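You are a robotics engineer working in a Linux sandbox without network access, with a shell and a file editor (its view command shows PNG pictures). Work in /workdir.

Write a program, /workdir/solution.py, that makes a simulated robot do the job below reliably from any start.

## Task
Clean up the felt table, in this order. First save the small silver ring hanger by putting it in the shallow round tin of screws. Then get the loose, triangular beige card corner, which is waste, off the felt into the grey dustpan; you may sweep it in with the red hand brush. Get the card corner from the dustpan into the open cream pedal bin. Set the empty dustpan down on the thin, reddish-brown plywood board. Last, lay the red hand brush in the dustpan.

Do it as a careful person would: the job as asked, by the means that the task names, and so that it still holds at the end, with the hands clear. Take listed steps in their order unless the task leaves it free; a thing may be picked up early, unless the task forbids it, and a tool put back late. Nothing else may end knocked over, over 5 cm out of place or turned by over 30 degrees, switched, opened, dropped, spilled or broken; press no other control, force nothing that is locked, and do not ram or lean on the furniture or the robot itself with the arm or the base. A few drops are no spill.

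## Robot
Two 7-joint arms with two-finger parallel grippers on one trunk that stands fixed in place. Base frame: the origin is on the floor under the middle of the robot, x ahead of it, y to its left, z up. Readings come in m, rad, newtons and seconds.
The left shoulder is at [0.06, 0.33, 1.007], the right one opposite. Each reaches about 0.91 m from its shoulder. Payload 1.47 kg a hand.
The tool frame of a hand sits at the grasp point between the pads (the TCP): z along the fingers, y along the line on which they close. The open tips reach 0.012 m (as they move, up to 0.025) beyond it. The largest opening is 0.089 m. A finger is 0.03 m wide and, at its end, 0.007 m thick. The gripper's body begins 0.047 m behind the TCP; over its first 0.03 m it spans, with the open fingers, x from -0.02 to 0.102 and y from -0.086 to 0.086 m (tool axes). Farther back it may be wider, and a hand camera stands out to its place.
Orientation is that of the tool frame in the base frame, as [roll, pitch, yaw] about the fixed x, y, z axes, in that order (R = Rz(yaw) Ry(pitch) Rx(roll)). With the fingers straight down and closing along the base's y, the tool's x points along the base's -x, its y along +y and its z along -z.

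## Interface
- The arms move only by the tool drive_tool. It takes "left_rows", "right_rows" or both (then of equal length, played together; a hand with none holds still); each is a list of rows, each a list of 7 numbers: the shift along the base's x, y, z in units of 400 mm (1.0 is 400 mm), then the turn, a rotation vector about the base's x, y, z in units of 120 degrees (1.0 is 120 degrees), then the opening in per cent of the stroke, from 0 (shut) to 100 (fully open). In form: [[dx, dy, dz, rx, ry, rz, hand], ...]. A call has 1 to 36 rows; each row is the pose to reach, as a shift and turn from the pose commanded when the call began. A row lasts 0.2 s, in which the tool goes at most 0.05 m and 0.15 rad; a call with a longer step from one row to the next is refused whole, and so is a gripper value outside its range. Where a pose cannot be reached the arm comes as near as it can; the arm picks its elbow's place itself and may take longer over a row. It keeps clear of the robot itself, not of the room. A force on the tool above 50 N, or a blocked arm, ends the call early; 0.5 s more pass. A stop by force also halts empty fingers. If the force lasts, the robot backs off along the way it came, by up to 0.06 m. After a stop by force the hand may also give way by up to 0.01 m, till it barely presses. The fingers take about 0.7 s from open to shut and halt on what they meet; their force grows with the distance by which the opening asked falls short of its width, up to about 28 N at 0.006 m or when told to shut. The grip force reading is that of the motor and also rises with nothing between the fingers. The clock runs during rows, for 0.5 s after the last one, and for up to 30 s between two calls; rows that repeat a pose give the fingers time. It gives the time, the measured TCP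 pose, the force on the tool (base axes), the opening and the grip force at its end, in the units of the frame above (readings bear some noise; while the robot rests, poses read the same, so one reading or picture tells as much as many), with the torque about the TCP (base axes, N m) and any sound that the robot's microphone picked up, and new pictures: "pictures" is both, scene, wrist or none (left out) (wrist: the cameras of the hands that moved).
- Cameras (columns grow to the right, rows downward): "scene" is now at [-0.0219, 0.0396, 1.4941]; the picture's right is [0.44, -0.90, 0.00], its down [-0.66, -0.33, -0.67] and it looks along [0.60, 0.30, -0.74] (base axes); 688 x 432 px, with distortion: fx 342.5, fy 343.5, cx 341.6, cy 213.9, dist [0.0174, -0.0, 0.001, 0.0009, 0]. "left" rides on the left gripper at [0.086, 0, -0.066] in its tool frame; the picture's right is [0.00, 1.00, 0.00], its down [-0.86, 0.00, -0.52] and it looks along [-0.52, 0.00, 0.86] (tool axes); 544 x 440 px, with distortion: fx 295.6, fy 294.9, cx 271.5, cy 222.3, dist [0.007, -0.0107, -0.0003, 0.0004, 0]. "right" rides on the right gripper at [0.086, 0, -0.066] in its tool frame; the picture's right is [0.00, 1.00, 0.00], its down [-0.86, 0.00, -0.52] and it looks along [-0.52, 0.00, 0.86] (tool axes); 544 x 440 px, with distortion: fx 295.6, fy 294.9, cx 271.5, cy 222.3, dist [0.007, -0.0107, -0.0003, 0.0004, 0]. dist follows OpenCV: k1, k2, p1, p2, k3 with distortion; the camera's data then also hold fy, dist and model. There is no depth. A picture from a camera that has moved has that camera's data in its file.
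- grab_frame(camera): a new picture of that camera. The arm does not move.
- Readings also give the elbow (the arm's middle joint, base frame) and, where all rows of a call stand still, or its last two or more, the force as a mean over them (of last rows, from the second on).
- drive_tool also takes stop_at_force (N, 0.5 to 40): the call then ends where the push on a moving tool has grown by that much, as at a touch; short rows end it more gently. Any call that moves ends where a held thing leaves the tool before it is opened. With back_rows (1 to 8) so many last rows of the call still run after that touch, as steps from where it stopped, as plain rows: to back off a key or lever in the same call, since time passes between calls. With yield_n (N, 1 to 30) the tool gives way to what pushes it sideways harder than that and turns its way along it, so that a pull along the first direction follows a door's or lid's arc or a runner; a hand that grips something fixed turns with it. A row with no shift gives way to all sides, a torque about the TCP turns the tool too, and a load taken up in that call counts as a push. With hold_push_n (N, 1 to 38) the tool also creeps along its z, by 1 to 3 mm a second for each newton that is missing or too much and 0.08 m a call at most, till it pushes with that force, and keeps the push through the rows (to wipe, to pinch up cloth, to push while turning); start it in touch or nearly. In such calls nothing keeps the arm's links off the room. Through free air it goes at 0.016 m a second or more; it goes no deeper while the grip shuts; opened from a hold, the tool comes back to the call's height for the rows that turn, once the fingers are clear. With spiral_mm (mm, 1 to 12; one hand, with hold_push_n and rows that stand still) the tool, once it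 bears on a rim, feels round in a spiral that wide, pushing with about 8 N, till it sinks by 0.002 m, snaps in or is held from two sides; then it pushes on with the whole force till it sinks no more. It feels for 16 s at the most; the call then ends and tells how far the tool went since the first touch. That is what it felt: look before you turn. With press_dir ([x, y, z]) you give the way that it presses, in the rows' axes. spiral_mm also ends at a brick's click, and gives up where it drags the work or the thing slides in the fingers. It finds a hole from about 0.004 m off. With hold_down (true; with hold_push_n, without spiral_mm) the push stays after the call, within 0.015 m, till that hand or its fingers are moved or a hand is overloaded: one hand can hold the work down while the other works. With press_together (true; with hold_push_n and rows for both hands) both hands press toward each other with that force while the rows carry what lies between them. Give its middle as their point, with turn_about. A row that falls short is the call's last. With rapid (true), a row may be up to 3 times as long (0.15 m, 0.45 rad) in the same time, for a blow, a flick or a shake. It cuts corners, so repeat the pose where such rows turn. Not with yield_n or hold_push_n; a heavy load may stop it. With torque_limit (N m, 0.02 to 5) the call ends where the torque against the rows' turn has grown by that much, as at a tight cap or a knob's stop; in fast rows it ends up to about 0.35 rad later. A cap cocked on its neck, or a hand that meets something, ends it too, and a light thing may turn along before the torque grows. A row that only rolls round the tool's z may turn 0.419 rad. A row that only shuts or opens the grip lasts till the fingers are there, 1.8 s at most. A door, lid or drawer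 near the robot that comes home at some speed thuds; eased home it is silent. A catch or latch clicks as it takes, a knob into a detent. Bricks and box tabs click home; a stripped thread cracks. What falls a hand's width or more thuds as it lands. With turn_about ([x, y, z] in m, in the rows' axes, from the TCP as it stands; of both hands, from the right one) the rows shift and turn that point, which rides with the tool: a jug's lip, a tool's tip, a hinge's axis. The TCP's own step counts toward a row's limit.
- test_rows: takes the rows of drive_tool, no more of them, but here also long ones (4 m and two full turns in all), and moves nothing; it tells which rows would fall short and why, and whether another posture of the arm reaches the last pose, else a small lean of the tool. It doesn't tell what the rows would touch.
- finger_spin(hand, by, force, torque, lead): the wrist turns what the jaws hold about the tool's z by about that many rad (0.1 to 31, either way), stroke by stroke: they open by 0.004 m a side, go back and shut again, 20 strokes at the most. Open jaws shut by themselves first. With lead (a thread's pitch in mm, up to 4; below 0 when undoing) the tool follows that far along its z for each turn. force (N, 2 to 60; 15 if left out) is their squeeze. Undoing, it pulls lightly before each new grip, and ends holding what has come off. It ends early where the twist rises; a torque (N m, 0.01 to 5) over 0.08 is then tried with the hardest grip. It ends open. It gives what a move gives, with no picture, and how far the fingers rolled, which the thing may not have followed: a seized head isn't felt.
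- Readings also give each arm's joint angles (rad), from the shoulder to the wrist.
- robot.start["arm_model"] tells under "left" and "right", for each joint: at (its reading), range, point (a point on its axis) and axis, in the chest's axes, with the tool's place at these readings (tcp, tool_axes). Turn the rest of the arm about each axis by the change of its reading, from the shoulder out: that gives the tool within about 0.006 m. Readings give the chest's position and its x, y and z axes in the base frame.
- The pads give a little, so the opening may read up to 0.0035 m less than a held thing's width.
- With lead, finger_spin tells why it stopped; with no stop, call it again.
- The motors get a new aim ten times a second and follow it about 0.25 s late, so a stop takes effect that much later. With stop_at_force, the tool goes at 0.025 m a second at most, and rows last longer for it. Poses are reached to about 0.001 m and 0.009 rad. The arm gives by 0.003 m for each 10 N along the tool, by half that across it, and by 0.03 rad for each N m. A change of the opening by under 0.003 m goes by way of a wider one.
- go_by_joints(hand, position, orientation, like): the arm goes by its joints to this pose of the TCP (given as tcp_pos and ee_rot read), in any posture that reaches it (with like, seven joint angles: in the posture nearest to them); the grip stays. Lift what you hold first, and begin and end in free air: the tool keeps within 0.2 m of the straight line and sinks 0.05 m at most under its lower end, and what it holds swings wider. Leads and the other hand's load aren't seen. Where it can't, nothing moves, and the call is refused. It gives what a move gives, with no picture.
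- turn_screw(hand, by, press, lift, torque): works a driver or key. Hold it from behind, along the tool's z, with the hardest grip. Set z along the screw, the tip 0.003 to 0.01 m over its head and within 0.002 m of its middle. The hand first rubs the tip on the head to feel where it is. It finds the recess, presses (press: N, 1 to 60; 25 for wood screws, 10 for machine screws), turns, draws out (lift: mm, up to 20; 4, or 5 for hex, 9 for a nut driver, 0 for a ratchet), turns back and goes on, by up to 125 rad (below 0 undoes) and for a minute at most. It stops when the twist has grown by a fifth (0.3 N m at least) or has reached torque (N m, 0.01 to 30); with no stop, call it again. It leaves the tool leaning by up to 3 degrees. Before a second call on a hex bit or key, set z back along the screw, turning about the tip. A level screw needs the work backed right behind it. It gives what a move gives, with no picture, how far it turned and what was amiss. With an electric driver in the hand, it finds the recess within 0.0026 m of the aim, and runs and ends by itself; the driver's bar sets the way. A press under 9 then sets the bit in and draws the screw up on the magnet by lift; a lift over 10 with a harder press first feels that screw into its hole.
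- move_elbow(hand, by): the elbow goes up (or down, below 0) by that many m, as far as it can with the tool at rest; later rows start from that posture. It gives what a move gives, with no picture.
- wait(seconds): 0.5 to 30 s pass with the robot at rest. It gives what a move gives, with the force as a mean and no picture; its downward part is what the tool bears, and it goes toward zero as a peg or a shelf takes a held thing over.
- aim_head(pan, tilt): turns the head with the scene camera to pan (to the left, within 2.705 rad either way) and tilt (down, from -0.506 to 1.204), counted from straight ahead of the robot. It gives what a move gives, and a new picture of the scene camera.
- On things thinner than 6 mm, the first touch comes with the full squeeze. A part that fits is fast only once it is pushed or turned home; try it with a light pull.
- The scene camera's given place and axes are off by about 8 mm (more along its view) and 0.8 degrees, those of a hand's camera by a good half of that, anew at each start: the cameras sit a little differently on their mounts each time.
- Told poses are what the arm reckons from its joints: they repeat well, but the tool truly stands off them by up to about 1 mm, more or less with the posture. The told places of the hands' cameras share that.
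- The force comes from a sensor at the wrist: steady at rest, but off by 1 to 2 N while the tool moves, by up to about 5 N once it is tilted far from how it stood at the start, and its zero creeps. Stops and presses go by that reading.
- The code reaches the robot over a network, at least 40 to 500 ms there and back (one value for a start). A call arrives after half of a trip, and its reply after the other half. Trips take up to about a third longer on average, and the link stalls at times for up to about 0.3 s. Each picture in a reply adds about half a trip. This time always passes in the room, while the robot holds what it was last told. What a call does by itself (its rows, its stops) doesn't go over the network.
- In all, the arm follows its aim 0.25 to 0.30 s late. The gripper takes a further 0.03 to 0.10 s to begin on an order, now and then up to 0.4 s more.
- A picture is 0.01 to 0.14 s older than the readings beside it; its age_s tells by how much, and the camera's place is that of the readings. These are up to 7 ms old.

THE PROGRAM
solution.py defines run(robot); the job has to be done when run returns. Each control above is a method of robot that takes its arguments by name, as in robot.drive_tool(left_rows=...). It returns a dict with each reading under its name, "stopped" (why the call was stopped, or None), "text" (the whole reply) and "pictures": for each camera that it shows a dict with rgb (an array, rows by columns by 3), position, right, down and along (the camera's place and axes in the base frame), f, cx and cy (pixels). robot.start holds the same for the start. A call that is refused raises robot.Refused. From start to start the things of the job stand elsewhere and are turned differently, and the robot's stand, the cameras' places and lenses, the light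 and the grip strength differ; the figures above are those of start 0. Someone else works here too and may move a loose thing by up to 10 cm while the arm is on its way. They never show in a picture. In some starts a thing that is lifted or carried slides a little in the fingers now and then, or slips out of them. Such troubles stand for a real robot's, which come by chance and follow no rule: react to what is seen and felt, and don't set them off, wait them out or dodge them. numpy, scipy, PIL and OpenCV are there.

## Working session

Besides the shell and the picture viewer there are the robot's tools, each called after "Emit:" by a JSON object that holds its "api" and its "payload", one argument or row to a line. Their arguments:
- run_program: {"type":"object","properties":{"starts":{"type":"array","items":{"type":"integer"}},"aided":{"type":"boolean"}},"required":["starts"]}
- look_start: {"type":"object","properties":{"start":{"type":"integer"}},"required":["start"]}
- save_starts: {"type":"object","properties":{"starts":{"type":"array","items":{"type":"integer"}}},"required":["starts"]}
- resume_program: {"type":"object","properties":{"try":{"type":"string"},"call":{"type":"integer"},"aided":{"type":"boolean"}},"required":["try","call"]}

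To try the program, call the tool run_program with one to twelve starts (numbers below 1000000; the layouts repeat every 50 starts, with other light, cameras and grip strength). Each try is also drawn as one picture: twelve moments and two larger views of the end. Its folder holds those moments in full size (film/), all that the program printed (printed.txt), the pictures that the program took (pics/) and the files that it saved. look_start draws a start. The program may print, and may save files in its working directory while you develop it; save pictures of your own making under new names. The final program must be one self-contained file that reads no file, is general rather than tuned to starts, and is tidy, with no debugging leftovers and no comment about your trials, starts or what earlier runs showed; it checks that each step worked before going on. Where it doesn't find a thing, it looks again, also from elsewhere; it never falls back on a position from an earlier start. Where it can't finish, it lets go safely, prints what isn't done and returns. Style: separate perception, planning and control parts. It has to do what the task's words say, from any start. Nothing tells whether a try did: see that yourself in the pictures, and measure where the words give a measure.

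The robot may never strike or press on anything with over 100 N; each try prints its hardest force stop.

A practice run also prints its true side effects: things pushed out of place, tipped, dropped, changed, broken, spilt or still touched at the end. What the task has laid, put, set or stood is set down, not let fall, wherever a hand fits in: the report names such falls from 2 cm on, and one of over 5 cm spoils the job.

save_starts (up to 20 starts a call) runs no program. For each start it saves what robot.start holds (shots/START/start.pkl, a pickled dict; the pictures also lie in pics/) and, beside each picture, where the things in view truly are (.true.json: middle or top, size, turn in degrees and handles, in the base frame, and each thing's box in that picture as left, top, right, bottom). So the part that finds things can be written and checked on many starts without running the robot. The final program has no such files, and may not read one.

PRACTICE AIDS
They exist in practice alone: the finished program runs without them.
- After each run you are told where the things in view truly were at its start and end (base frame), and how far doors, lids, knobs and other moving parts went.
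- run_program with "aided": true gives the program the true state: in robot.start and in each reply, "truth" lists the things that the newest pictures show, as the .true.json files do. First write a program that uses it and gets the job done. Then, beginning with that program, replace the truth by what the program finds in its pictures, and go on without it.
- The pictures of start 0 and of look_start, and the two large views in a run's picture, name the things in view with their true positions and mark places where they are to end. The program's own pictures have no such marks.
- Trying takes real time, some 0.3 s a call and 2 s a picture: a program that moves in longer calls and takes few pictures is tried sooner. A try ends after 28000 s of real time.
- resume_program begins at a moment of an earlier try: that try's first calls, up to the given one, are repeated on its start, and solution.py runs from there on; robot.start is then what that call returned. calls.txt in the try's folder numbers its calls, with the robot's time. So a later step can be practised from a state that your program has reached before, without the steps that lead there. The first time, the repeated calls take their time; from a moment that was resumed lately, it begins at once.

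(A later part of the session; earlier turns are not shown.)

```bash
cd /workdir; cat dev/src/60_control.py dev/src/70_job.py
```

```text
# ======================================================================================
# Control
# ======================================================================================

LIGHT_SQUEEZE = 0.0025


class Mishap(Trouble):
    """Something went otherwise than planned; the step can be tried again."""


class OutOfReach(Mishap):
    """The load has to be set down and taken anew."""


class Arms:
    """Gives the robot its orders, and keeps its readings, the working hand and what that holds."""

    def __init__(self, robot):
        self.robot, self.readings = robot, dict(robot.start)
        self.opening = {hand: self.width(hand) for hand in HANDS}
        self.hand, self.load = None, None

    def call(self, control, **arguments):
        reply = getattr(self.robot, control)(**arguments)
        self.readings.update(reply)
        return reply

    def joints(self, hand):
        return np.array(self.readings[f"{hand}_joint angles"])

    def pose(self, hand):
        return Pose(np.array(self.readings[f"{hand}_tcp_pos"]),
                    Rotation.from_euler("xyz", self.readings[f"{hand}_ee_rot"]).as_matrix())

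    def width(self, hand):
        return self.readings[f"{hand}_gripper_width"]

    def balls(self):
        """Centres and radii of balls round both arms as they stand."""
        arms = [arm_balls(hand, self.joints(hand), hand_balls(self.width(hand))) for hand in HANDS]
        return np.vstack([arm[0] for arm in arms]), np.concatenate([arm[1] for arm in arms])

    def carried(self):
        return [Thing(self.load.shape, self.pose(self.hand) @ self.load.pose)] if self.load else []

    def play(self, hand, rows, **options):
        """Play rows of (shift, turn, opening); True if nothing stopped them."""
        scaled = [[*(shift / 0.4), *(spin / np.radians(120)), min(100.0, 100 * opening / FULL_OPENING)]
                  for shift, spin, opening in rows]
        return not self.call("drive_tool", **{f"{hand}_rows": scaled}, pictures="none", **options)["stopped"]

    def drive(self, hand, corners, step=0.022, **options):
        """Take the tool along straight lines through some poses; True if nothing stopped it."""
        poses = polyline([self.pose(hand), *corners], step, 0.09)[1:]
        for first in range(0, len(poses), 36):
            start = self.pose(hand)
            rows = [(pose.p - start.p, start.turn_to(pose), self.opening[hand]) for pose in poses[first:first + 36]]
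            if not self.play(hand, rows, **options):
                return False
        return True

    def set_opening(self, hand, opening, steps=1):
        openings = np.linspace(self.width(hand), opening, steps + 1)[1:]
        self.opening[hand] = opening
        self.play(hand, [(np.zeros(3), np.zeros(3), max(value, 0.0)) for value in openings])

    def grips(self):
        """Whether the working hand holds anything; a slack grip is tightened to make sure."""
        if self.opening[self.hand] > 0 and self.readings[f"{self.hand}_gripper_force"] < 4:
            self.set_opening(self.hand, 0.0, steps=2)
        return self.width(self.hand) > 0.0012

    def go(self, hand, joints):
        """Move by the joints; False if the robot finds no way there."""
        pose = tool_pose(hand, joints)
        try:
            reply = self.call("go_by_joints", hand=hand, position=pose.p.tolist(), like=joints.tolist(),
                              orientation=Rotation.from_matrix(pose.R).as_euler("xyz").tolist())
        except self.robot.Refused:
            return False
        if reply["stopped"] and "left the tool" not in reply["stopped"]:
            raise Mishap("a move was stopped on its way")
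        return True

    def match_elbow(self, hand, joints):
        """Bring the elbow to the height that it has in a posture."""
        rise = link_frames(hand, joints)[2][0][2] - link_frames(hand, self.joints(hand))[2][0][2]
        if abs(rise) > 0.005:
            self.call("move_elbow", hand=hand, by=float(rise))


class Mover:
    """Takes the arms from one posture to another, round everything that is in the way."""

    JOINT_STEP = 0.5

    def __init__(self, arms, eyes):
        self.arms, self.eyes = arms, eyes
        self.shunned, self.rng = [], np.random.default_rng(0)

    def planner(self):
        joints = {hand: self.arms.joints(hand) for hand in HANDS}
        return Planner(self.eyes.things, self.eyes.walls, self.eyes.front, joints, self.shunned)

    def room(self, hand):
        load = self.arms.load if hand == self.arms.hand else None
        return self.planner().room(hand, self.arms.width(hand) + (0.02 if load else 0), load)

    def travel(self, hand, goal):
        margin, barred = TRAVEL_MARGIN, []
        for _ in range(8):
            path = Router(self.room(hand), self.arms.joints(hand), goal, margin, barred, self.rng).path()
            if path is None:
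                margin /= 2
                if margin < 0.005:
                    break
                continue
            stray = self.pass_through(hand, path)
            if stray is None:
                return
            barred.append(stray)
        raise Mishap("no free way for the arm")

    def pass_through(self, hand, path):
        """Follow a path in short steps; gives the first posture that the arm did not take, if any."""
        for a, b in zip([self.arms.joints(hand), *path], path):
            for step in np.linspace(a, b, int(abs(b - a).max() / self.JOINT_STEP) + 2)[1:]:
                if not self.arms.go(hand, step):
                    return step
                self.check_load()
                meant, taken = arm_balls(hand, np.array([step, self.arms.joints(hand)]), PALM_BALLS)[0]
                if norm(meant - taken).max() > 0.025 and not np.allclose(step, path[-1]):
                    return step
        return None

    def use(self, hand):
        """Make a hand the working one, with the other arm out of its way."""
        if hand != self.arms.hand:
            self.rest(other_hand(hand))
            self.arms.hand = hand

    def rest(self, hand):
        self.travel(hand, self.planner().rest(hand))

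    def check_load(self):
        if self.arms.load and not self.arms.grips():
            (shape, pose), self.arms.load = self.arms.carried()[0], None
            self.eyes.expect(shape, pose)
            raise Mishap(f"the {shape.name} slipped out of the fingers")

    def view_from_above(self, point, distance):
        """A hand camera's picture of a point; None if no hand gets there."""
        first = self.arms.hand or "left"
        hands = [first] if self.arms.load else [first, other_hand(first)]
        found = self.planner().vantage(point, distance, hands, self.arms.load)
        if not found:
            return None
        hand, joints = found
        self.use(hand)
        if not self.arms.load:
            self.arms.set_opening(hand, FULL_OPENING)
        self.travel(hand, joints)
        return self.eyes.from_hand(hand)


class Handler(Mover):
    """Takes things and sets them down, looking again at every stage."""

    def line_is_free(self, room, line, taking):
        """Whether the arm, as it stands, can take the tool along a line."""
        corners = [self.arms.pose(room.hand), *line]
        clearance = room.along(self.arms.joints(room.hand)[None], polyline(corners, 0.03))[0][0]
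        return clearance > -2 * GRAZE and room.tool_fits(polyline(corners, 0.015)[::-1], taking, 2 * GRAZE)

    def approach(self, visit, load, opening, aim, taking):
        """Go to just short of the inner end of a line, and shift the line twice to where the aim tells."""
        hand, line = self.arms.hand, visit.line
        self.travel(hand, visit.entry)
        if not self.line_is_free(self.planner().room(hand, opening, load), line, taking):
            self.arms.match_elbow(hand, visit.entry)
        try:
            for hovering in (False, True):
                line = moved_line(line, aim())
                room = self.planner().room(hand, opening, load)
                if not self.line_is_free(room, line[-1:] if hovering else line[1:], taking):
                    raise Mishap("the way down is not free")
                if not hovering and not self.arms.drive(hand, hover_line(line, not taking)[1:]):
                    self.check_load()
                    raise Mishap("the hand met something")
        except Mishap:
            self.leave(line)
            raise
        return line

    def leave(self, line):
        """Back out along a line from wherever the tool stands on it."""
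        here = self.arms.pose(self.arms.hand)
        way = hover_line(line, bool(self.arms.load))[::-1]
        self.arms.drive(self.arms.hand, [pose for pose in way[:-1] if pose.p[2] > here.p[2] + 0.002] + way[-1:])
        self.check_load()

    def close_in(self, end, force):
        """Go the last short way, and stop at a touch."""
        hand = self.arms.hand
        self.arms.drive(hand, [self.arms.pose(hand).toward(end, 0.2), end], stop_at_force=force)

    def sighted(self, name):
        """A thing as the working hand's camera sees it now."""
        if not self.eyes.check(self.arms.hand, name):
            raise Mishap(f"the {name} is not where it was")
        return self.eyes.things[name]

    def take(self, plan):
        """Pick up a thing as planned."""
        hand, shape, grasp = plan.hand, plan.shape, plan.grasp
        load = Load(shape, grasp.pose.inverse())

        def aim():
            thing = self.sighted(shape.name)
            if thing.shape is not shape:
                raise Mishap(f"the {shape.name} lies on another side")
            return thing.pose @ grasp.pose

        self.shunned.append((hand, plan.pick.line[-1]))
        self.use(hand)
        self.arms.set_opening(hand, grasp.opening)
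        line = self.approach(plan.pick, load, grasp.opening, aim, True)
        self.close_in(line[-1], 4)
        if norm(self.arms.pose(hand).p - line[-1].p) < 0.004:
            shut = grasp.width - LIGHT_SQUEEZE if shape is HANGER else 0.0
            self.arms.set_opening(hand, shut, steps=2 + int(60 * grasp.opening))
            if self.arms.grips() and 0.3 * grasp.width < self.arms.width(hand) < grasp.width + 0.012:
                self.arms.load = load
                self.leave(line)
                self.shunned.pop()
                return
            self.arms.set_opening(hand, grasp.opening)
        self.leave(line)
        raise Mishap(f"the fingers did not get hold of the {shape.name}")

    def put(self, goals, touch, target=None):
        """Take the load to the best of some goals and let go of it; they go along with a named target."""
        hand, load = self.arms.hand, self.arms.load
        found = self.planner().best_goal(self.room(hand), goals, self.arms.joints(hand)[None], np.zeros(1))
        if not found:
            raise OutOfReach(f"the {load.shape.name} cannot be brought to its place like this")
        visit = found[3]
        end = visit.line[-1]
        on_target = target and self.eyes.things[target].pose.inverse() @ end
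        self.shunned.append((hand, end))
        line = self.approach(visit, load, self.arms.width(hand) + 0.02,
                             lambda: self.sighted(target).pose @ on_target if target else end, False)
        self.shunned.pop()
        self.close_in(line[-1].raised(-0.006 if touch else 0), touch or 3)
        if self.arms.grips():
            self.let_go()
        self.leave(line)

    def put_straight_down(self):
        """Lower the load till it touches whatever is beneath, and let go of it."""
        start = self.arms.pose(self.arms.hand)
        self.close_in(start.raised(TABLE - start.p[2]), 4)
        self.let_go()
        self.arms.drive(self.arms.hand, [start])

    def let_go(self):
        (shape, pose), width = self.arms.carried()[0], self.arms.width(self.arms.hand)
        self.arms.load = None
        self.arms.set_opening(self.arms.hand, width + np.clip(width, 0.015, 0.02), steps=3)
        self.eyes.expect(shape, pose)


def moved_line(line, end):
    """A line shifted and turned to a new end; a large change is a mishap."""
    if norm(end.p - line[-1].p) > 0.035 or norm(line[-1].turn_to(end)) > 0.6:
        raise Mishap("something has moved")
    return [Pose(pose.p + end.p - line[-1].p, end.R) for pose in line]


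# ======================================================================================
# The job
# ======================================================================================

# touch: the force at which the thing counts as set down; 0 where it is let go in a vessel.
Step = namedtuple("Step", "name target goals touch words")
STEPS = [
    Step("hanger", "tin", goals_in_tin, 0, "put the hanger in the screw tin"),
    Step("card", "dustpan", card_goals_in_pan, 3, "get the card corner into the dustpan"),
    Step("card", "bin", goals_in_bin, 0, "get the card corner from the dustpan into the bin"),
    Step("dustpan", "board", goals_on_board, 6, "set the dustpan down on the board"),
    Step("brush", "dustpan", brush_goals_in_pan, 6, "lay the brush in the dustpan"),
]
VESSEL = {step.name: step.target for step in STEPS if not step.touch}


def lies_on(thing, base):
    """Whether the card or the brush's head lies in the dustpan, or the dustpan's body on the board."""
    foot = {"card": thing.shape.middle[None], "brush": thing.shape.parts[-1].points,
            "dustpan": box(*PAN_BODY.T.ravel(), 0, 0)}[thing.shape.name]
    low, high = PAN_BODY if base.shape is PAN else (-BOARD_HALF, BOARD_HALF)
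    leeway = -0.015 if thing.shape.name == "card" else 0.015
    return all(covers(base, low - leeway, high + leeway, point) for point in thing.pose.place(foot))


class Job:
    """Always works on the first step whose result does not stand."""

    MISHAPS = 16
    LOOKS = 14
    RELAY_ABOVE = 4.0

    def __init__(self, robot):
        self.arms = Arms(robot)
        self.eyes = Eyes(self.arms)
        self.handler = Handler(self.arms, self.eyes)
        self.taken_from = {}
        self.stowed, self.set_down = set(), set()

    def survey(self):
        """Find the things with the head alone, before an arm moves."""
        eyes = self.eyes
        views = eyes.start_views()
        for angle in (0.85, 0.2, -0.45):
            views.append(eyes.from_head(0.6 * heading(angle) + TABLE * UP))
        if not eyes.find("bin", views):
            raise Trouble("the bin is not in sight")
        views.append(eyes.from_head(middle_of(eyes.things.pop("bin"))))
        for name in LEAST:
            eyes.find(name, views)
        eyes.map_room(views)

    def may_be_stowed(self, name):
        if name not in VESSEL or name not in self.taken_from:
            return False
        middle, reach = self.eyes.whereabouts(name)
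        return norm(self.eyes.things[VESSEL[name]].pose.p - middle) < reach

    def views_of(self, name):
        """Ever new pictures of where a thing may be, the likeliest places first."""
        eyes, cells = self.eyes, self.eyes.CELLS.points(TABLE)
        middle, reach = eyes.whereabouts(name)
        radius = STANCES[name][0].radius
        if self.arms.hand:
            yield eyes.from_hand(self.arms.hand)
        yield eyes.from_head(middle)
        if self.arms.load and self.arms.load.shape.radius > 0.1:
            self.park()
        if self.may_be_stowed(name):
            vessel = eyes.things[VESSEL[name]]
            yield self.handler.view_from_above(vessel.pose.p + 0.02 * UP, 0.2 + vessel.shape.highs[0, 2])
        unseen = eyes.table_cells() & (norm(cells - middle) < reach - radius)
        for _ in range(self.LOOKS):
            if not unseen.any():
                return
            nearest = cells[unseen][norm(cells[unseen] - middle).argmin()]
            spot = cells[unseen & (norm(cells - nearest) < 0.14)].mean(0)
            unseen &= norm(cells - nearest) > 0.06
            view = self.handler.view_from_above(spot, np.clip(12 * radius, 0.26, 0.48))
            if view:
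                yield view
                unseen &= ~eyes.shows(view, 25 * radius)

    def search(self, name):
        """Look for a thing about its last place; True if it is seen there or in its vessel."""
        views = []
        for view in filter(None, self.views_of(name)):
            views = views[-1:] + [view]
            self.eyes.review([view])
            if self.eyes.find(name, views):
                return True
            if self.may_be_stowed(name) and self.eyes.sees_inside(VESSEL[name], view):
                self.stow(name)
                return True
        return False

    def stow(self, name):
        self.stowed.add(name)
        del self.eyes.things[name]

    def locate(self, name):
        """Make sure where a thing is. One let go in its vessel and not seen outside counts as inside."""
        if name in self.stowed or self.eyes.knows(name) or name in self.eyes.things and self.search(name):
            return
        if name in self.set_down and self.may_be_stowed(name):
            self.stow(name)
            return
        self.eyes.doubted[name] = self.eyes.ANYWHERE
        if not self.search(name):
            raise Trouble(f"the {name} is not to be found")

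    def stands(self, step):
        """Whether the result of a step stands, as far as is known."""
        things, name = self.eyes.things, step.name
        if name in self.stowed or not step.touch or not {name, step.target} <= things.keys():
            return name in self.stowed
        if self.arms.load and self.arms.load.shape.name == name:
            return name == "card" and lies_on(self.taken_from[name], things[step.target])
        return name in self.set_down | {"card"} and lies_on(things[name], things[step.target])

    def next_step(self):
        for step in STEPS:
            if not self.arms.load:
                self.locate(step.name)
            if not self.arms.load and step.name not in self.stowed:
                self.locate(step.target)
            if not self.stands(step):
                return step
        return None

    def spots_for(self, thing):
        return goals_on_felt(thing.shape, self.eyes.CELLS, self.eyes.bare & self.eyes.table_cells(), middle_of(thing))

    def take(self, plan):
        name = plan.shape.name
        self.set_down.discard(name)
        self.handler.take(plan)
        self.taken_from[name] = self.eyes.things[name]

    def park(self):
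        """Set the load down where it was taken, or else on bare felt."""
        name = self.arms.load.shape.name
        others = [goal._replace(cost=goal.cost + 1) for goal in self.spots_for(self.arms.carried()[0])]
        self.handler.put([Goal(self.taken_from[name].pose, 0), *others], 3)

    def fetch(self, step):
        """Pick up the thing of a step; where no one grasp will do, first move it to a better place."""
        thing, planner = self.eyes.things[step.name], self.handler.planner()
        goals = step.goals(thing.shape, self.eyes.things[step.target])
        plan = planner.transfer(thing, goals)
        cost = plan.cost if plan else 3 * self.RELAY_ABOVE
        relay = cost > self.RELAY_ABOVE and step.target != "bin" and planner.relay(thing, goals, self.spots_for(thing), cost)
        if not (relay or plan):
            view = self.handler.view_from_above(middle_of(thing), 0.4)
            if view:
                self.eyes.review([view])
            raise Mishap(f"no hand can take the {step.name} to the {step.target}")
        self.take(relay or plan)
        if relay:
            self.handler.put([relay.goal], 3)

    def work_on(self, step):
        """Bring a step one move nearer to its end."""
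        load = self.arms.load
        if not load:
            self.fetch(step)
        elif load.shape.name != step.name:
            self.park()
        elif not self.eyes.knows(step.target):
            self.locate(step.target)
        else:
            try:
                self.handler.put(step.goals(load.shape, self.eyes.things[step.target]), step.touch, step.target)
                self.set_down.add(step.name)
            except OutOfReach:
                self.park()
                raise

    def stand_back(self):
        """Draw the working arm in, and take a last look."""
        with suppress(Mishap):
            self.handler.rest(self.arms.hand)
        self.eyes.review([self.eyes.from_head(self.eyes.things["board"].pose.p)])

    def do(self):
        self.survey()
        mishaps, checked = 0, False
        for _ in range(4 * self.MISHAPS):
            try:
                step = self.next_step()
                if step:
                    checked = False
                    self.work_on(step)
                elif checked:
                    return
                else:
                    self.stand_back()
                    checked = True
            except Mishap as mishap:
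                print(f"Trying again: {mishap}.")
                mishaps += 1
                if mishaps > self.MISHAPS:
                    break
        raise Trouble("too much has gone wrong")

    def give_up(self):
        """Set down whatever is held, and tell what is left to do."""
        for _ in range(3):
            with suppress(Mishap):
                if self.arms.load:
                    self.park()
        with suppress(Mishap):
            if self.arms.load:
                self.handler.put_straight_down()
        for step in STEPS:
            if not self.stands(step):
                print(f"Not done: {step.words}.")


def run(robot):
    job = Job(robot)
    try:
        job.do()
        print("The table is cleaned up.")
    except (Trouble, robot.Refused) as trouble:
        print(f"Stopping: {trouble}.")
        job.give_up()
```

```bash
cd /workdir; cat dev/src/30_view.py dev/src/40_eyes.py
```

```text
# ======================================================================================
# Perception: cameras
# ======================================================================================

class Grid:
    """A raster laid over a level plane; rows run along x and columns along y."""

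    def __init__(self, low, high, cell):
        self.low, self.cell = np.array(low[:2], float), cell
        self.shape = tuple(np.ceil((np.array(high[:2]) - self.low) / cell).astype(int))

    def points(self, z):
        x, y = (self.low[k] + self.cell * np.arange(self.shape[k]) for k in (0, 1))
        return np.stack(np.broadcast_arrays(x[:, None], y[None, :], z), -1)

    def point(self, row, col, z):
        return np.stack(np.broadcast_arrays(self.low[0] + self.cell * np.asarray(row),
                                            self.low[1] + self.cell * np.asarray(col), z), -1)

    def index(self, points):
        """Rows and columns of points, held within the raster."""
        at = np.round((np.asarray(points)[..., :2] - self.low) / self.cell).astype(int)
        return np.clip(at[..., 0], 0, self.shape[0] - 1), np.clip(at[..., 1], 0, self.shape[1] - 1)


def blur(image, sigma):
    return cv2.GaussianBlur(np.asarray(image, np.float32), (0, 0), sigma)


def grow(mask, by):
    """Dilate a mask by so many pixels, or erode it if that is below zero."""
    disc = cv2.getStructuringElement(cv2.MORPH_ELLIPSE, (2 * abs(by) + 1,) * 2)
    return (cv2.dilate if by > 0 else cv2.erode)(mask.astype(np.uint8), disc) > 0


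ANY = (-9, -8, 8, 9)
# For each colour, the bounds (none, full, full, none) on brightness, red, yellow and red less yellow.
COLOURS = {
    "felt": ((-9, -8, .25, .5), (-.16, -.1, .06, .12), (-.3, -.2, .07, .14), ANY),
    "dark": ((-9, -8, .3, .6), (-.2, -.12, .1, .18), (-.3, -.2, .15, .25), ANY),
    "grey": ((-.05, .25, 8, 9), (-.13, -.07, .04, .09), (-.2, -.12, .03, .08), ANY),
    "steel": ((.05, .35, 8, 9), (-.17, -.12, .04, .09), (-.12, -.06, .11, .17), ANY),
    "cream": ((.45, .8, 8, 9), (-.12, -.07, .06, .1), (-.01, .03, .15, .21), ANY),
    "wood": ((-.4, -.1, 8, 9), (.05, .13, .48, .6), (-.1, -.03, .42, .5), (-.03, .02, .22, .32)),
    "sheen": ((1.0, 1.3, 8, 9), (-.04, 0, .2, .3), (-.2, -.12, .05, .12), (-.03, 0, .22, .32)),
    "card": ((-.5, -.1, 1.3, 1.5), (.05, .1, .2, .26), (.1, .16, .36, .45), (-.26, -.19, -.05, -.01)),
    "red": (ANY, (.35, .6, 8, 9), ANY, (.25, .42, 8, 9)),
    "bristle": ((-.5, .1, 8, 9), (-.03, .01, .15, .3), (.07, .13, .36, .45), (-9, -8, -.09, -.04)),
    "gold": (ANY, (.03, .1, .5, .6), (.4, .5, 8, 9), (-9, -8, -.15, -.08)),
}


def edge_field(image, faint):
    """The direction of the edges in an image as two rasters; edges fainter than a level count less."""
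    gx, gy = (cv2.Sobel(blur(image, 0.8), cv2.CV_32F, k, 1 - k) / 8 for k in (0, 1))
    strength = gx * gx + gy * gy + faint ** 2
    return (gx * gx - gy * gy) / strength, 2 * gx * gy / strength


def paint(image, outline, value):
    if outline is not None:
        cv2.fillConvexPoly(image, cv2.convexHull(np.round(outline * 8).astype(np.int32)), value, shift=3)


class View:
    """One picture without its lens distortion, the camera's place, and what the robot leaves in sight."""

    NEAR = 0.03

    def __init__(self, camera, picture, cameras, robot_balls, things=(), carried=()):
        self.camera, self.cameras = camera, cameras
        axes = np.stack([picture[k] for k in ("right", "down", "along")], 1)
        self.told = Pose(np.array(picture["position"]), Rotation.from_matrix(axes).as_matrix())
        self.focal = np.array([picture["f"], picture.get("fy", picture["f"])])
        self.centre = np.array([picture["cx"], picture["cy"]])
        self.size = picture["rgb"].shape[:2]
        lens = np.vstack([np.column_stack([np.diag(self.focal), self.centre]), UP])
        dist = np.array(picture.get("dist", np.zeros(5)), float)
        self.rgb, framed = (cv2.undistort(np.ascontiguousarray(image), lens, dist)
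                            for image in (picture["rgb"], np.ones(self.size, np.float32)))
        self.free = grow(framed > 0.99, -1) & ~self.cover(*robot_balls) & ~self.shadow(carried, 0, 0.008)
        self.close = self.told.p[2] < TABLE + 0.33 or any(
            shape is BIN and norm((pose.p - self.told.p)[:2]) < 0.28 for shape, pose in things)
        self.colour = self.against_felt(self.free & ~self.shadow(things, 0))
        self.likenesses = {}

    @property
    def pose(self):
        return self.told @ self.cameras.offset[self.camera]

    def pixels(self, local):
        """Pixels of points given in the camera's frame; those behind it lie far outside."""
        return np.clip(local[..., :2] / np.maximum(local[..., 2:], 1e-4), -50, 50) * self.focal + self.centre

    def project(self, points):
        return self.pixels(self.pose.local(points))

    def outline(self, local):
        """The pixels that span a convex body given in the camera's frame; None if it lies behind."""
        ahead = local[:, 2] > self.NEAR
        if ahead.all():
            return self.pixels(local)
        if not ahead.any():
            return None
        front, back = local[ahead][:, None], local[~ahead][None]
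        cuts = front + (back - front) * (front[..., 2:] - self.NEAR) / (front[..., 2:] - back[..., 2:])
        return self.pixels(np.vstack([local[ahead], cuts.reshape(-1, 3)]))

    def on_plane(self, pixels, z):
        flat = (np.asarray(pixels, float) - self.centre) / self.focal
        return meet_plane(self.pose, np.column_stack([flat, np.ones(len(flat))]), z)

    def cover(self, centres, radii):
        """The mask of the pixels that balls cover."""
        mask = np.zeros(self.size, np.uint8)
        for centre, radius in zip(self.pose.local(centres), radii):
            if norm(centre) > 1.2 * radius:
                side = unit(np.cross(centre, [0.01, 1.0, 0.0]))
                axes = np.stack([side, np.cross(unit(centre), side), unit(centre)])
                wide = radius / np.sqrt(1 - (radius / norm(centre)) ** 2)
                paint(mask, self.outline(centre + ring(wide, 0, 12) @ axes), 1)
        return mask > 0

    def shadow(self, things, above, margin=0.005):
        """The mask of the pixels taken up by those parts of some things that reach above a height."""
        mask = np.zeros(self.size, np.uint8)
        for shape, pose in things:
            for part in shape.parts:
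                points = pose.place(part.points)
                if points[:, 2].max() > above:
                    swollen = part.points + margin * np.sign(part.points - part.points.mean(0))
                    paint(mask, self.outline(self.pose.local(pose.place(swollen))), 1)
        return mask > 0

    def sample(self, image, points):
        """The values of an image at a raster of points, and zero where these are out of sight."""
        uv = self.project(points).astype(np.float32)
        return cv2.remap(np.asarray(image, np.float32), uv[..., 0], uv[..., 1], cv2.INTER_LINEAR)

    def against_felt(self, bare):
        """Logarithms of brightness, red over green and green over blue, all taken from the felt's."""
        r, g, b = np.moveaxis(np.log(blur(self.rgb, 0.6) + 5), 2, 0)
        colour = np.stack([(r + 2 * g + b) / 4, blur(r - g, 0.7), blur(g - b, 0.7)])
        rows, cols = (a.ravel() for a in np.mgrid[0:self.size[0]:6, 0:self.size[1]:6])
        spots = self.on_plane(np.stack([cols, rows], 1), TABLE)
        near = bare[rows, cols] & (spots[:, 0] > 0.15) & (norm(spots[:, :2]) < 1.2)
        values = colour[:, rows, cols].T
        usual, leeway = self.cameras.felt.get(self.camera, np.array([np.log(52), 0.03, 0.03])), 0.07
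        if self.camera not in self.cameras.felt:
            leeway = 0.22
        values = values[near & (abs(values[:, 1:] - usual[1:]).max(1) < leeway) & (abs(values[:, 0] - usual[0]) < 0.8)]
        if len(values) >= 80:
            darkest = values[values[:, 0] <= np.percentile(values[:, 0], 40)]
            off = abs(values - np.median(darkest, 0)) / (0.5, 0.06, 0.06)
            usual = np.median(values[off.max(1) <= max(1, off.max(1).min())], 0)
            self.cameras.felt.setdefault(self.camera, usual)
        return colour - usual.astype(np.float32)[:, None, None]

    def likeness(self, colour):
        """How much each pixel looks like a named colour, from 0 to 1."""
        if colour not in self.likenesses:
            self.likenesses[colour] = (self.standing_out() if colour == "mirror" else
                                       np.maximum(self.within("wood"), self.within("sheen")) if colour == "wood" else
                                       self.within(colour))
        return self.likenesses[colour]

    def within(self, colour):
        light, red, yellow = self.colour
        ramps = [np.minimum((value - a) / (b - a), (d - value) / (d - c))
                 for value, (a, b, c, d) in zip((light, red, yellow, red - yellow), COLOURS[colour])]
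        glare = 0.8 * (colour in ("cream", "steel", "grey", "sheen")) * (self.rgb.min(2) > 235)
        return np.clip(np.minimum.reduce(ramps), glare, 1).astype(np.float32)

    def standing_out(self):
        """How much each pixel differs from what lies round it; a shadow on the felt does not count."""
        size = 2 * int(0.03 * self.focal[0] / max(self.pose.p[2] - TABLE, 0.12)) + 1
        light, red = self.colour[:2]
        usual_light, usual_red = (
            (cv2.medianBlur(np.clip(128 + gain * value, 0, 255).astype(np.uint8), size) - np.float32(127.5)) / gain
            for value, gain in ((light, 50), (red, 100)))
        contrast = np.maximum(light - usual_light, (usual_light - light) * (usual_light > 0.4))
        contrast = np.maximum(contrast, 1.5 * (usual_red - red))
        return np.clip((contrast - 0.1) / 0.25, 0, 1) * np.clip((0.2 - red) / 0.08, 0, 1)

    @cached_property
    def edges(self):
        return edge_field(self.colour[0], 0.015)

    @cached_property
    def felt(self):
        """The mask of what looks like felt, with its speckles."""
        return cv2.medianBlur(self.likeness("felt"), 5) > 0.2


def meet_plane(camera, rays, z):
    world = rays @ camera.R.T
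    return camera.p + world * ((z - camera.p[2]) / np.minimum(world[:, 2], -1e-3))[:, None]


class Cameras:
    """Finds how each camera truly sits, by making all pictures agree on the felt's speckles."""

    CAMERAS = ("scene", "left", "right")
    SPREAD = np.array([[.006, .006, .010, .010, .010, .010]] + [[.003, .003, .005, .005, .005, .005]] * 2)
    GRID = Grid((0.0, -1.2), (1.3, 1.2), 0.002)
    PATCH, SEARCH = 22, 26

    def __init__(self):
        self.errors = np.zeros((3, 6))
        self.offset = self.offsets(self.errors)
        self.felt, self.maps, self.ties, self.tied = {}, [], [], []

    def offsets(self, errors):
        return {camera: Pose(e[:3], Rotation.from_rotvec(e[3:]).as_matrix())
                for camera, e in zip(self.CAMERAS, errors)}

    def speckles(self, view):
        """The fine pattern of the felt, seen from above, and where it is in plain sight."""
        points = self.GRID.points(TABLE)
        light = view.sample(view.colour[0], points)
        pattern = np.clip(blur(light, 0.9) - blur(light, 3.5), -0.12, 0.12)
        near = norm(points - view.pose.p) < 1.35
        plain = (view.sample(grow(view.free & ~grow(grow(~view.felt, -3), 4), -2), points) > 0.99) & near
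        return pattern * plain, plain

    def add(self, view):
        """Tie a picture to the earlier ones and solve for the mounts again, unless its kind is well tied."""
        kind = (view.camera, view.pose.p[2] < TABLE + 0.3)
        if self.tied.count(kind) >= (4 if view.camera == "scene" else 2):
            return
        pattern, plain = self.speckles(view)
        entry, ties = (view, view.pose, pattern, plain), len(self.ties)
        shared = [np.count_nonzero(plain & other[3]) for other in self.maps]
        for k in np.argsort(shared)[::-1][:4]:
            self.tie(entry, self.maps[k])
        if len(self.ties) > ties or len(self.maps) < 5:
            self.maps.append(entry)
            self.tied.append(kind)
        if len(self.ties) > ties:
            solved = least_squares(self.misfit, (self.errors / self.SPREAD).ravel(), max_nfev=15)
            self.errors = solved.x.reshape(3, 6) * self.SPREAD
            self.offset = self.offsets(self.errors)

    def tie(self, first, second):
        half, reach = self.PATCH, self.PATCH + self.SEARCH
        share = cv2.blur((first[3] & second[3]).astype(np.float32), (2 * half + 1,) * 2)
        rows, cols = np.nonzero(share[reach:-reach:half, reach:-reach:half] > 0.8)
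        pairs = []
        for k in np.unique(np.linspace(0, len(rows) - 1, min(len(rows), 70)).astype(int)):
            row, col = reach + rows[k] * half, reach + cols[k] * half
            patch = first[2][row - half:row + half + 1, col - half:col + half + 1]
            field = second[2][row - reach:row + reach + 1, col - reach:col + reach + 1]
            score = cv2.matchTemplate(field, patch, cv2.TM_CCORR_NORMED)
            r, c = np.unravel_index(score.argmax(), score.shape)
            if 0 < r < len(score) - 1 and 0 < c < len(score) - 1 and score[r, c] > 5 * score.std():
                dr, dc = (0.5 * (a - b) / (a + b - 2 * score[r, c]) for a, b in (
                    (score[r - 1, c], score[r + 1, c]), (score[r, c - 1], score[r, c + 1])))
                pairs.append((row, col, row + r + dr - self.SEARCH, col + c + dc - self.SEARCH))
        if len(pairs) >= 4:
            pairs = np.array(pairs)
            self.ties.append([(view, pose.local(self.GRID.point(*pairs[:, k:k + 2].T, TABLE)))
                              for k, (view, pose, _, _) in ((0, first), (2, second))])

    def misfit(self, scaled):
        offset = self.offsets(scaled.reshape(3, 6) * self.SPREAD)
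        parts = [scaled]
        for tie in self.ties:
            a, b = (meet_plane(view.told @ offset[view.camera], rays, TABLE) for view, rays in tie)
            gap = (a - b)[:, :2].ravel() / 0.003
            parts.append(gap / (1 + gap ** 2) ** 0.3 * min(1.0, np.sqrt(15 / len(a))))
        return np.concatenate(parts)



# ======================================================================================
# Perception: keeping track of the table
# ======================================================================================

# The least fill, clear and seen with which a sighting counts.
LEAST = {"bin": (.80, .00, .35), "dustpan": (.80, .65, .45), "board": (.78, .58, .30), "card": (.70, .76, .60),
         "tin": (.73, .78, .70), "brush": (.62, .45, .45), "hanger": (.62, .88, .80)}
# How much less is needed of a thing that is seen about where it is known to be.
LENIENCY = np.array([.10, .22, .22])


def middle_of(thing):
    return thing.pose.place(thing.shape.middle)


def shows_well(view, thing):
    """Whether a camera is near enough to a thing, and looks down on it steeply enough."""
    ray = view.pose.p - thing.pose.p
    return norm(ray) < 35 * thing.shape.radius and ray[2] > 0.55 * norm(ray)


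class Eyes:
    """Takes pictures and keeps the places of the things up to date.

    A thing is doubted while its place is only a guess; the doubt tells how far off that may be.
    """

    CELLS = Grid(*TABLE_GRID, 0.02)
    NUDGE, ANYWHERE = 0.13, 3.0

    def __init__(self, arms):
        self.arms, self.cameras = arms, Cameras()
        self.things, self.doubted, self.missed = {}, {}, []
        self.front, self.walls = None, []
        self.bare = np.zeros(self.CELLS.shape, bool)

    def knows(self, name):
        return name in self.things and name not in self.doubted

    def expect(self, shape, pose):
        """Note where a thing should have come to rest."""
        x, y, _ = pose.place(shape.middle) - rot_z(pose.yaw) @ shape.middle
        self.things[shape.name] = resting(shape, x, y, pose.yaw, self.others(shape.name))
        self.doubted[shape.name] = self.NUDGE + 0.6 * max(0, pose.p[2] - TABLE)

    def whereabouts(self, name):
        """A point on the table, and the distance from it within which the whole of a thing lies."""
        if name not in self.things:
            return np.array([0.6, 0.3, TABLE]), self.ANYWHERE
        thing = self.things[name]
        return np.append(middle_of(thing)[:2], TABLE), self.doubted.get(name, self.NUDGE) + thing.shape.radius

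    def others(self, name):
        """The things that lie on the table for sure, all but one."""
        held = self.arms.load and self.arms.load.shape.name
        return {key: thing for key, thing in self.things.items() if key not in (name, held, *self.doubted)}

    def view(self, camera, picture):
        centres, radii = self.arms.balls()
        view = View(camera, picture, self.cameras, (centres, 1.1 * radii), self.others(None).values(),
                    self.arms.carried())
        self.cameras.add(view)
        return view

    def start_views(self):
        return [self.view(camera, picture) for camera, picture in self.arms.robot.start["pictures"].items()]

    def from_hand(self, hand):
        return self.view(hand, self.arms.call("grab_frame", camera=hand)["pictures"][hand])

    def from_head(self, point):
        ray = point - HEAD
        tilt = np.clip(np.arctan2(-ray[2], norm(ray[:2])), -0.5, 1.2)
        reply = self.arms.call("aim_head", pan=float(bearing(ray)), tilt=float(tilt))
        return self.view("scene", reply["pictures"]["scene"])

    def backdrops(self, thing, views):
        return [Backdrop(view, thing.shape, thing.pose.p[2], self.others(thing.shape.name)) for view in views]

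    def share_seen(self, name, views):
        thing = self.things[name]
        return max(share_in_sight(backdrop, thing) for backdrop in self.backdrops(thing, views))

    def counts(self, sighting):
        """Whether a sighting is good enough to be taken for the thing."""
        shape, known = sighting.thing.shape, self.things.get(sighting.thing.shape.name)
        in_place = known and norm(middle_of(sighting.thing) - middle_of(known)) < 0.015 + 0.1 * shape.radius
        return (np.array(sighting[2:]) >= LEAST[shape.name] - LENIENCY * bool(in_place)).all()

    def is_mirage(self, sighting, views):
        """Whether a thing seen from afar lies where a close look has already found nothing."""
        thing = sighting.thing
        return not any(view.close for view in views) and any(
            name == thing.shape.name and norm(place - middle_of(thing)) < 0.02 for name, place in self.missed)

    def sightings(self, name, views):
        """The fits of a thing, on any of its sides, to the likeliest places where it may be."""
        known, others = self.things.get(name), self.others(name)
        middle, reach = self.whereabouts(name)
        bounds = np.maximum(middle[:2] - reach, TABLE_GRID[0]), np.minimum(middle[:2] + reach, TABLE_GRID[1])
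        for shape in STANCES[name] if known else STANCES[name][:1]:
            backdrops = self.backdrops(Thing(shape, known.pose if known else Pose.flat(0, 0, 0)), views)
            anchor = known.pose if known and known.shape is shape else None
            starts = list(rough_places(shape, backdrops, others, bounds, 4 if reach > 0.5 else 2))
            for start in starts + [known] * bool(anchor):
                sighting = fit(start, backdrops, others, anchor)
                if sighting and self.counts(sighting) and not self.is_mirage(sighting, views):
                    as_known = anchor and (name in self.doubted or norm(anchor.turn_to(sighting.thing.pose)) < 0.6)
                    yield sighting._replace(score=sighting.score * (1.0 if as_known else 0.88))

    def find(self, name, views):
        """Look for a thing in some pictures; True if it is found."""
        best = max(self.sightings(name, views), key=lambda sighting: sighting.score, default=None)
        if best:
            self.things[name] = best.thing
            self.doubted.pop(name, None)
        return bool(best)

    def review(self, views, but=None):
        """Catch up with any thing that the pictures show to have moved."""
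        for name, thing in self.others(but).items():
            good = [view for view in views if shows_well(view, thing)]
            if not good or self.share_seen(name, good) < max(0.6, LEAST[name][2]):
                continue
            sighting = fit(thing, self.backdrops(thing, good), self.others(name), thing.pose)
            if sighting and (np.array(sighting[2:]) >= LEAST[name]).all():
                self.things[name] = sighting.thing
            elif not (sighting and self.counts(sighting)) and not self.find(name, views):
                self.doubted[name] = self.NUDGE
        self.map_room(views)

    def check(self, hand, name):
        """Measure a thing again from close by; False if it should be in sight but is not found."""
        views = [self.from_hand(hand)]
        if self.things[name].shape.radius > 0.2 and self.share_seen(name, views) < 0.3:
            views = [self.from_head(middle_of(self.things[name]))]
        if not self.find(name, views) and self.share_seen(name, views) > max(0.5, LEAST[name][2]):
            self.doubted.setdefault(name, self.NUDGE)
            self.missed += [(name, middle_of(self.things[name]))] * (name == "hanger")
        self.review(views, but=name)
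        return self.knows(name)

    def sees_inside(self, vessel, view):
        """Whether a picture shows the hanger in the tin, or the card in the bin."""
        thing = self.things[vessel]
        if vessel == "tin":
            return norm(view.pose.p - thing.pose.p) < 0.4 and hanger_in_tin(view, thing) > 0.41
        return card_in_bin(view, thing) > 6e-4

    def map_room(self, views):
        """Note the table's edge, the frame at its end, and where the felt is bare."""
        things = self.others(None)
        self.front = self.front or table_front(views, things)
        frame = "bin" in things and find_frame(views, things, self.front)
        if frame and (not self.walls or -0.04 < frame.offset - self.walls[0].offset < 0):
            self.walls = [frame]
        for view in views:
            shown = self.shows(view, 1.3)
            self.bare[shown] = view.sample(grow(view.felt, -2), self.CELLS.points(TABLE))[shown] > 0.9

    def shows(self, view, farthest):
        """The cells of the table that a picture shows from no farther than a distance."""
        points = self.CELLS.points(TABLE)
        in_sight = grow(view.free & ~view.shadow(self.others(None).values(), TABLE + 0.012), -3)
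        return (view.sample(in_sight, points) > 0.99) & (norm(points - view.pose.p) < farthest)

    def table_cells(self):
        """The cells of the table on which a thing may lie within reach."""
        points = self.CELLS.points(TABLE + 0.01)
        across, edge = self.front
        cells = np.minimum(*(norm(points - shoulder) for shoulder in SHOULDER.values())) < 1.0
        cells &= (points @ across > edge) & (norm(points - self.things["bin"].pose.p) > BIN_RADIUS)
        for wall in self.walls:
            cells &= points @ wall.normal < wall.offset
        return cells
```

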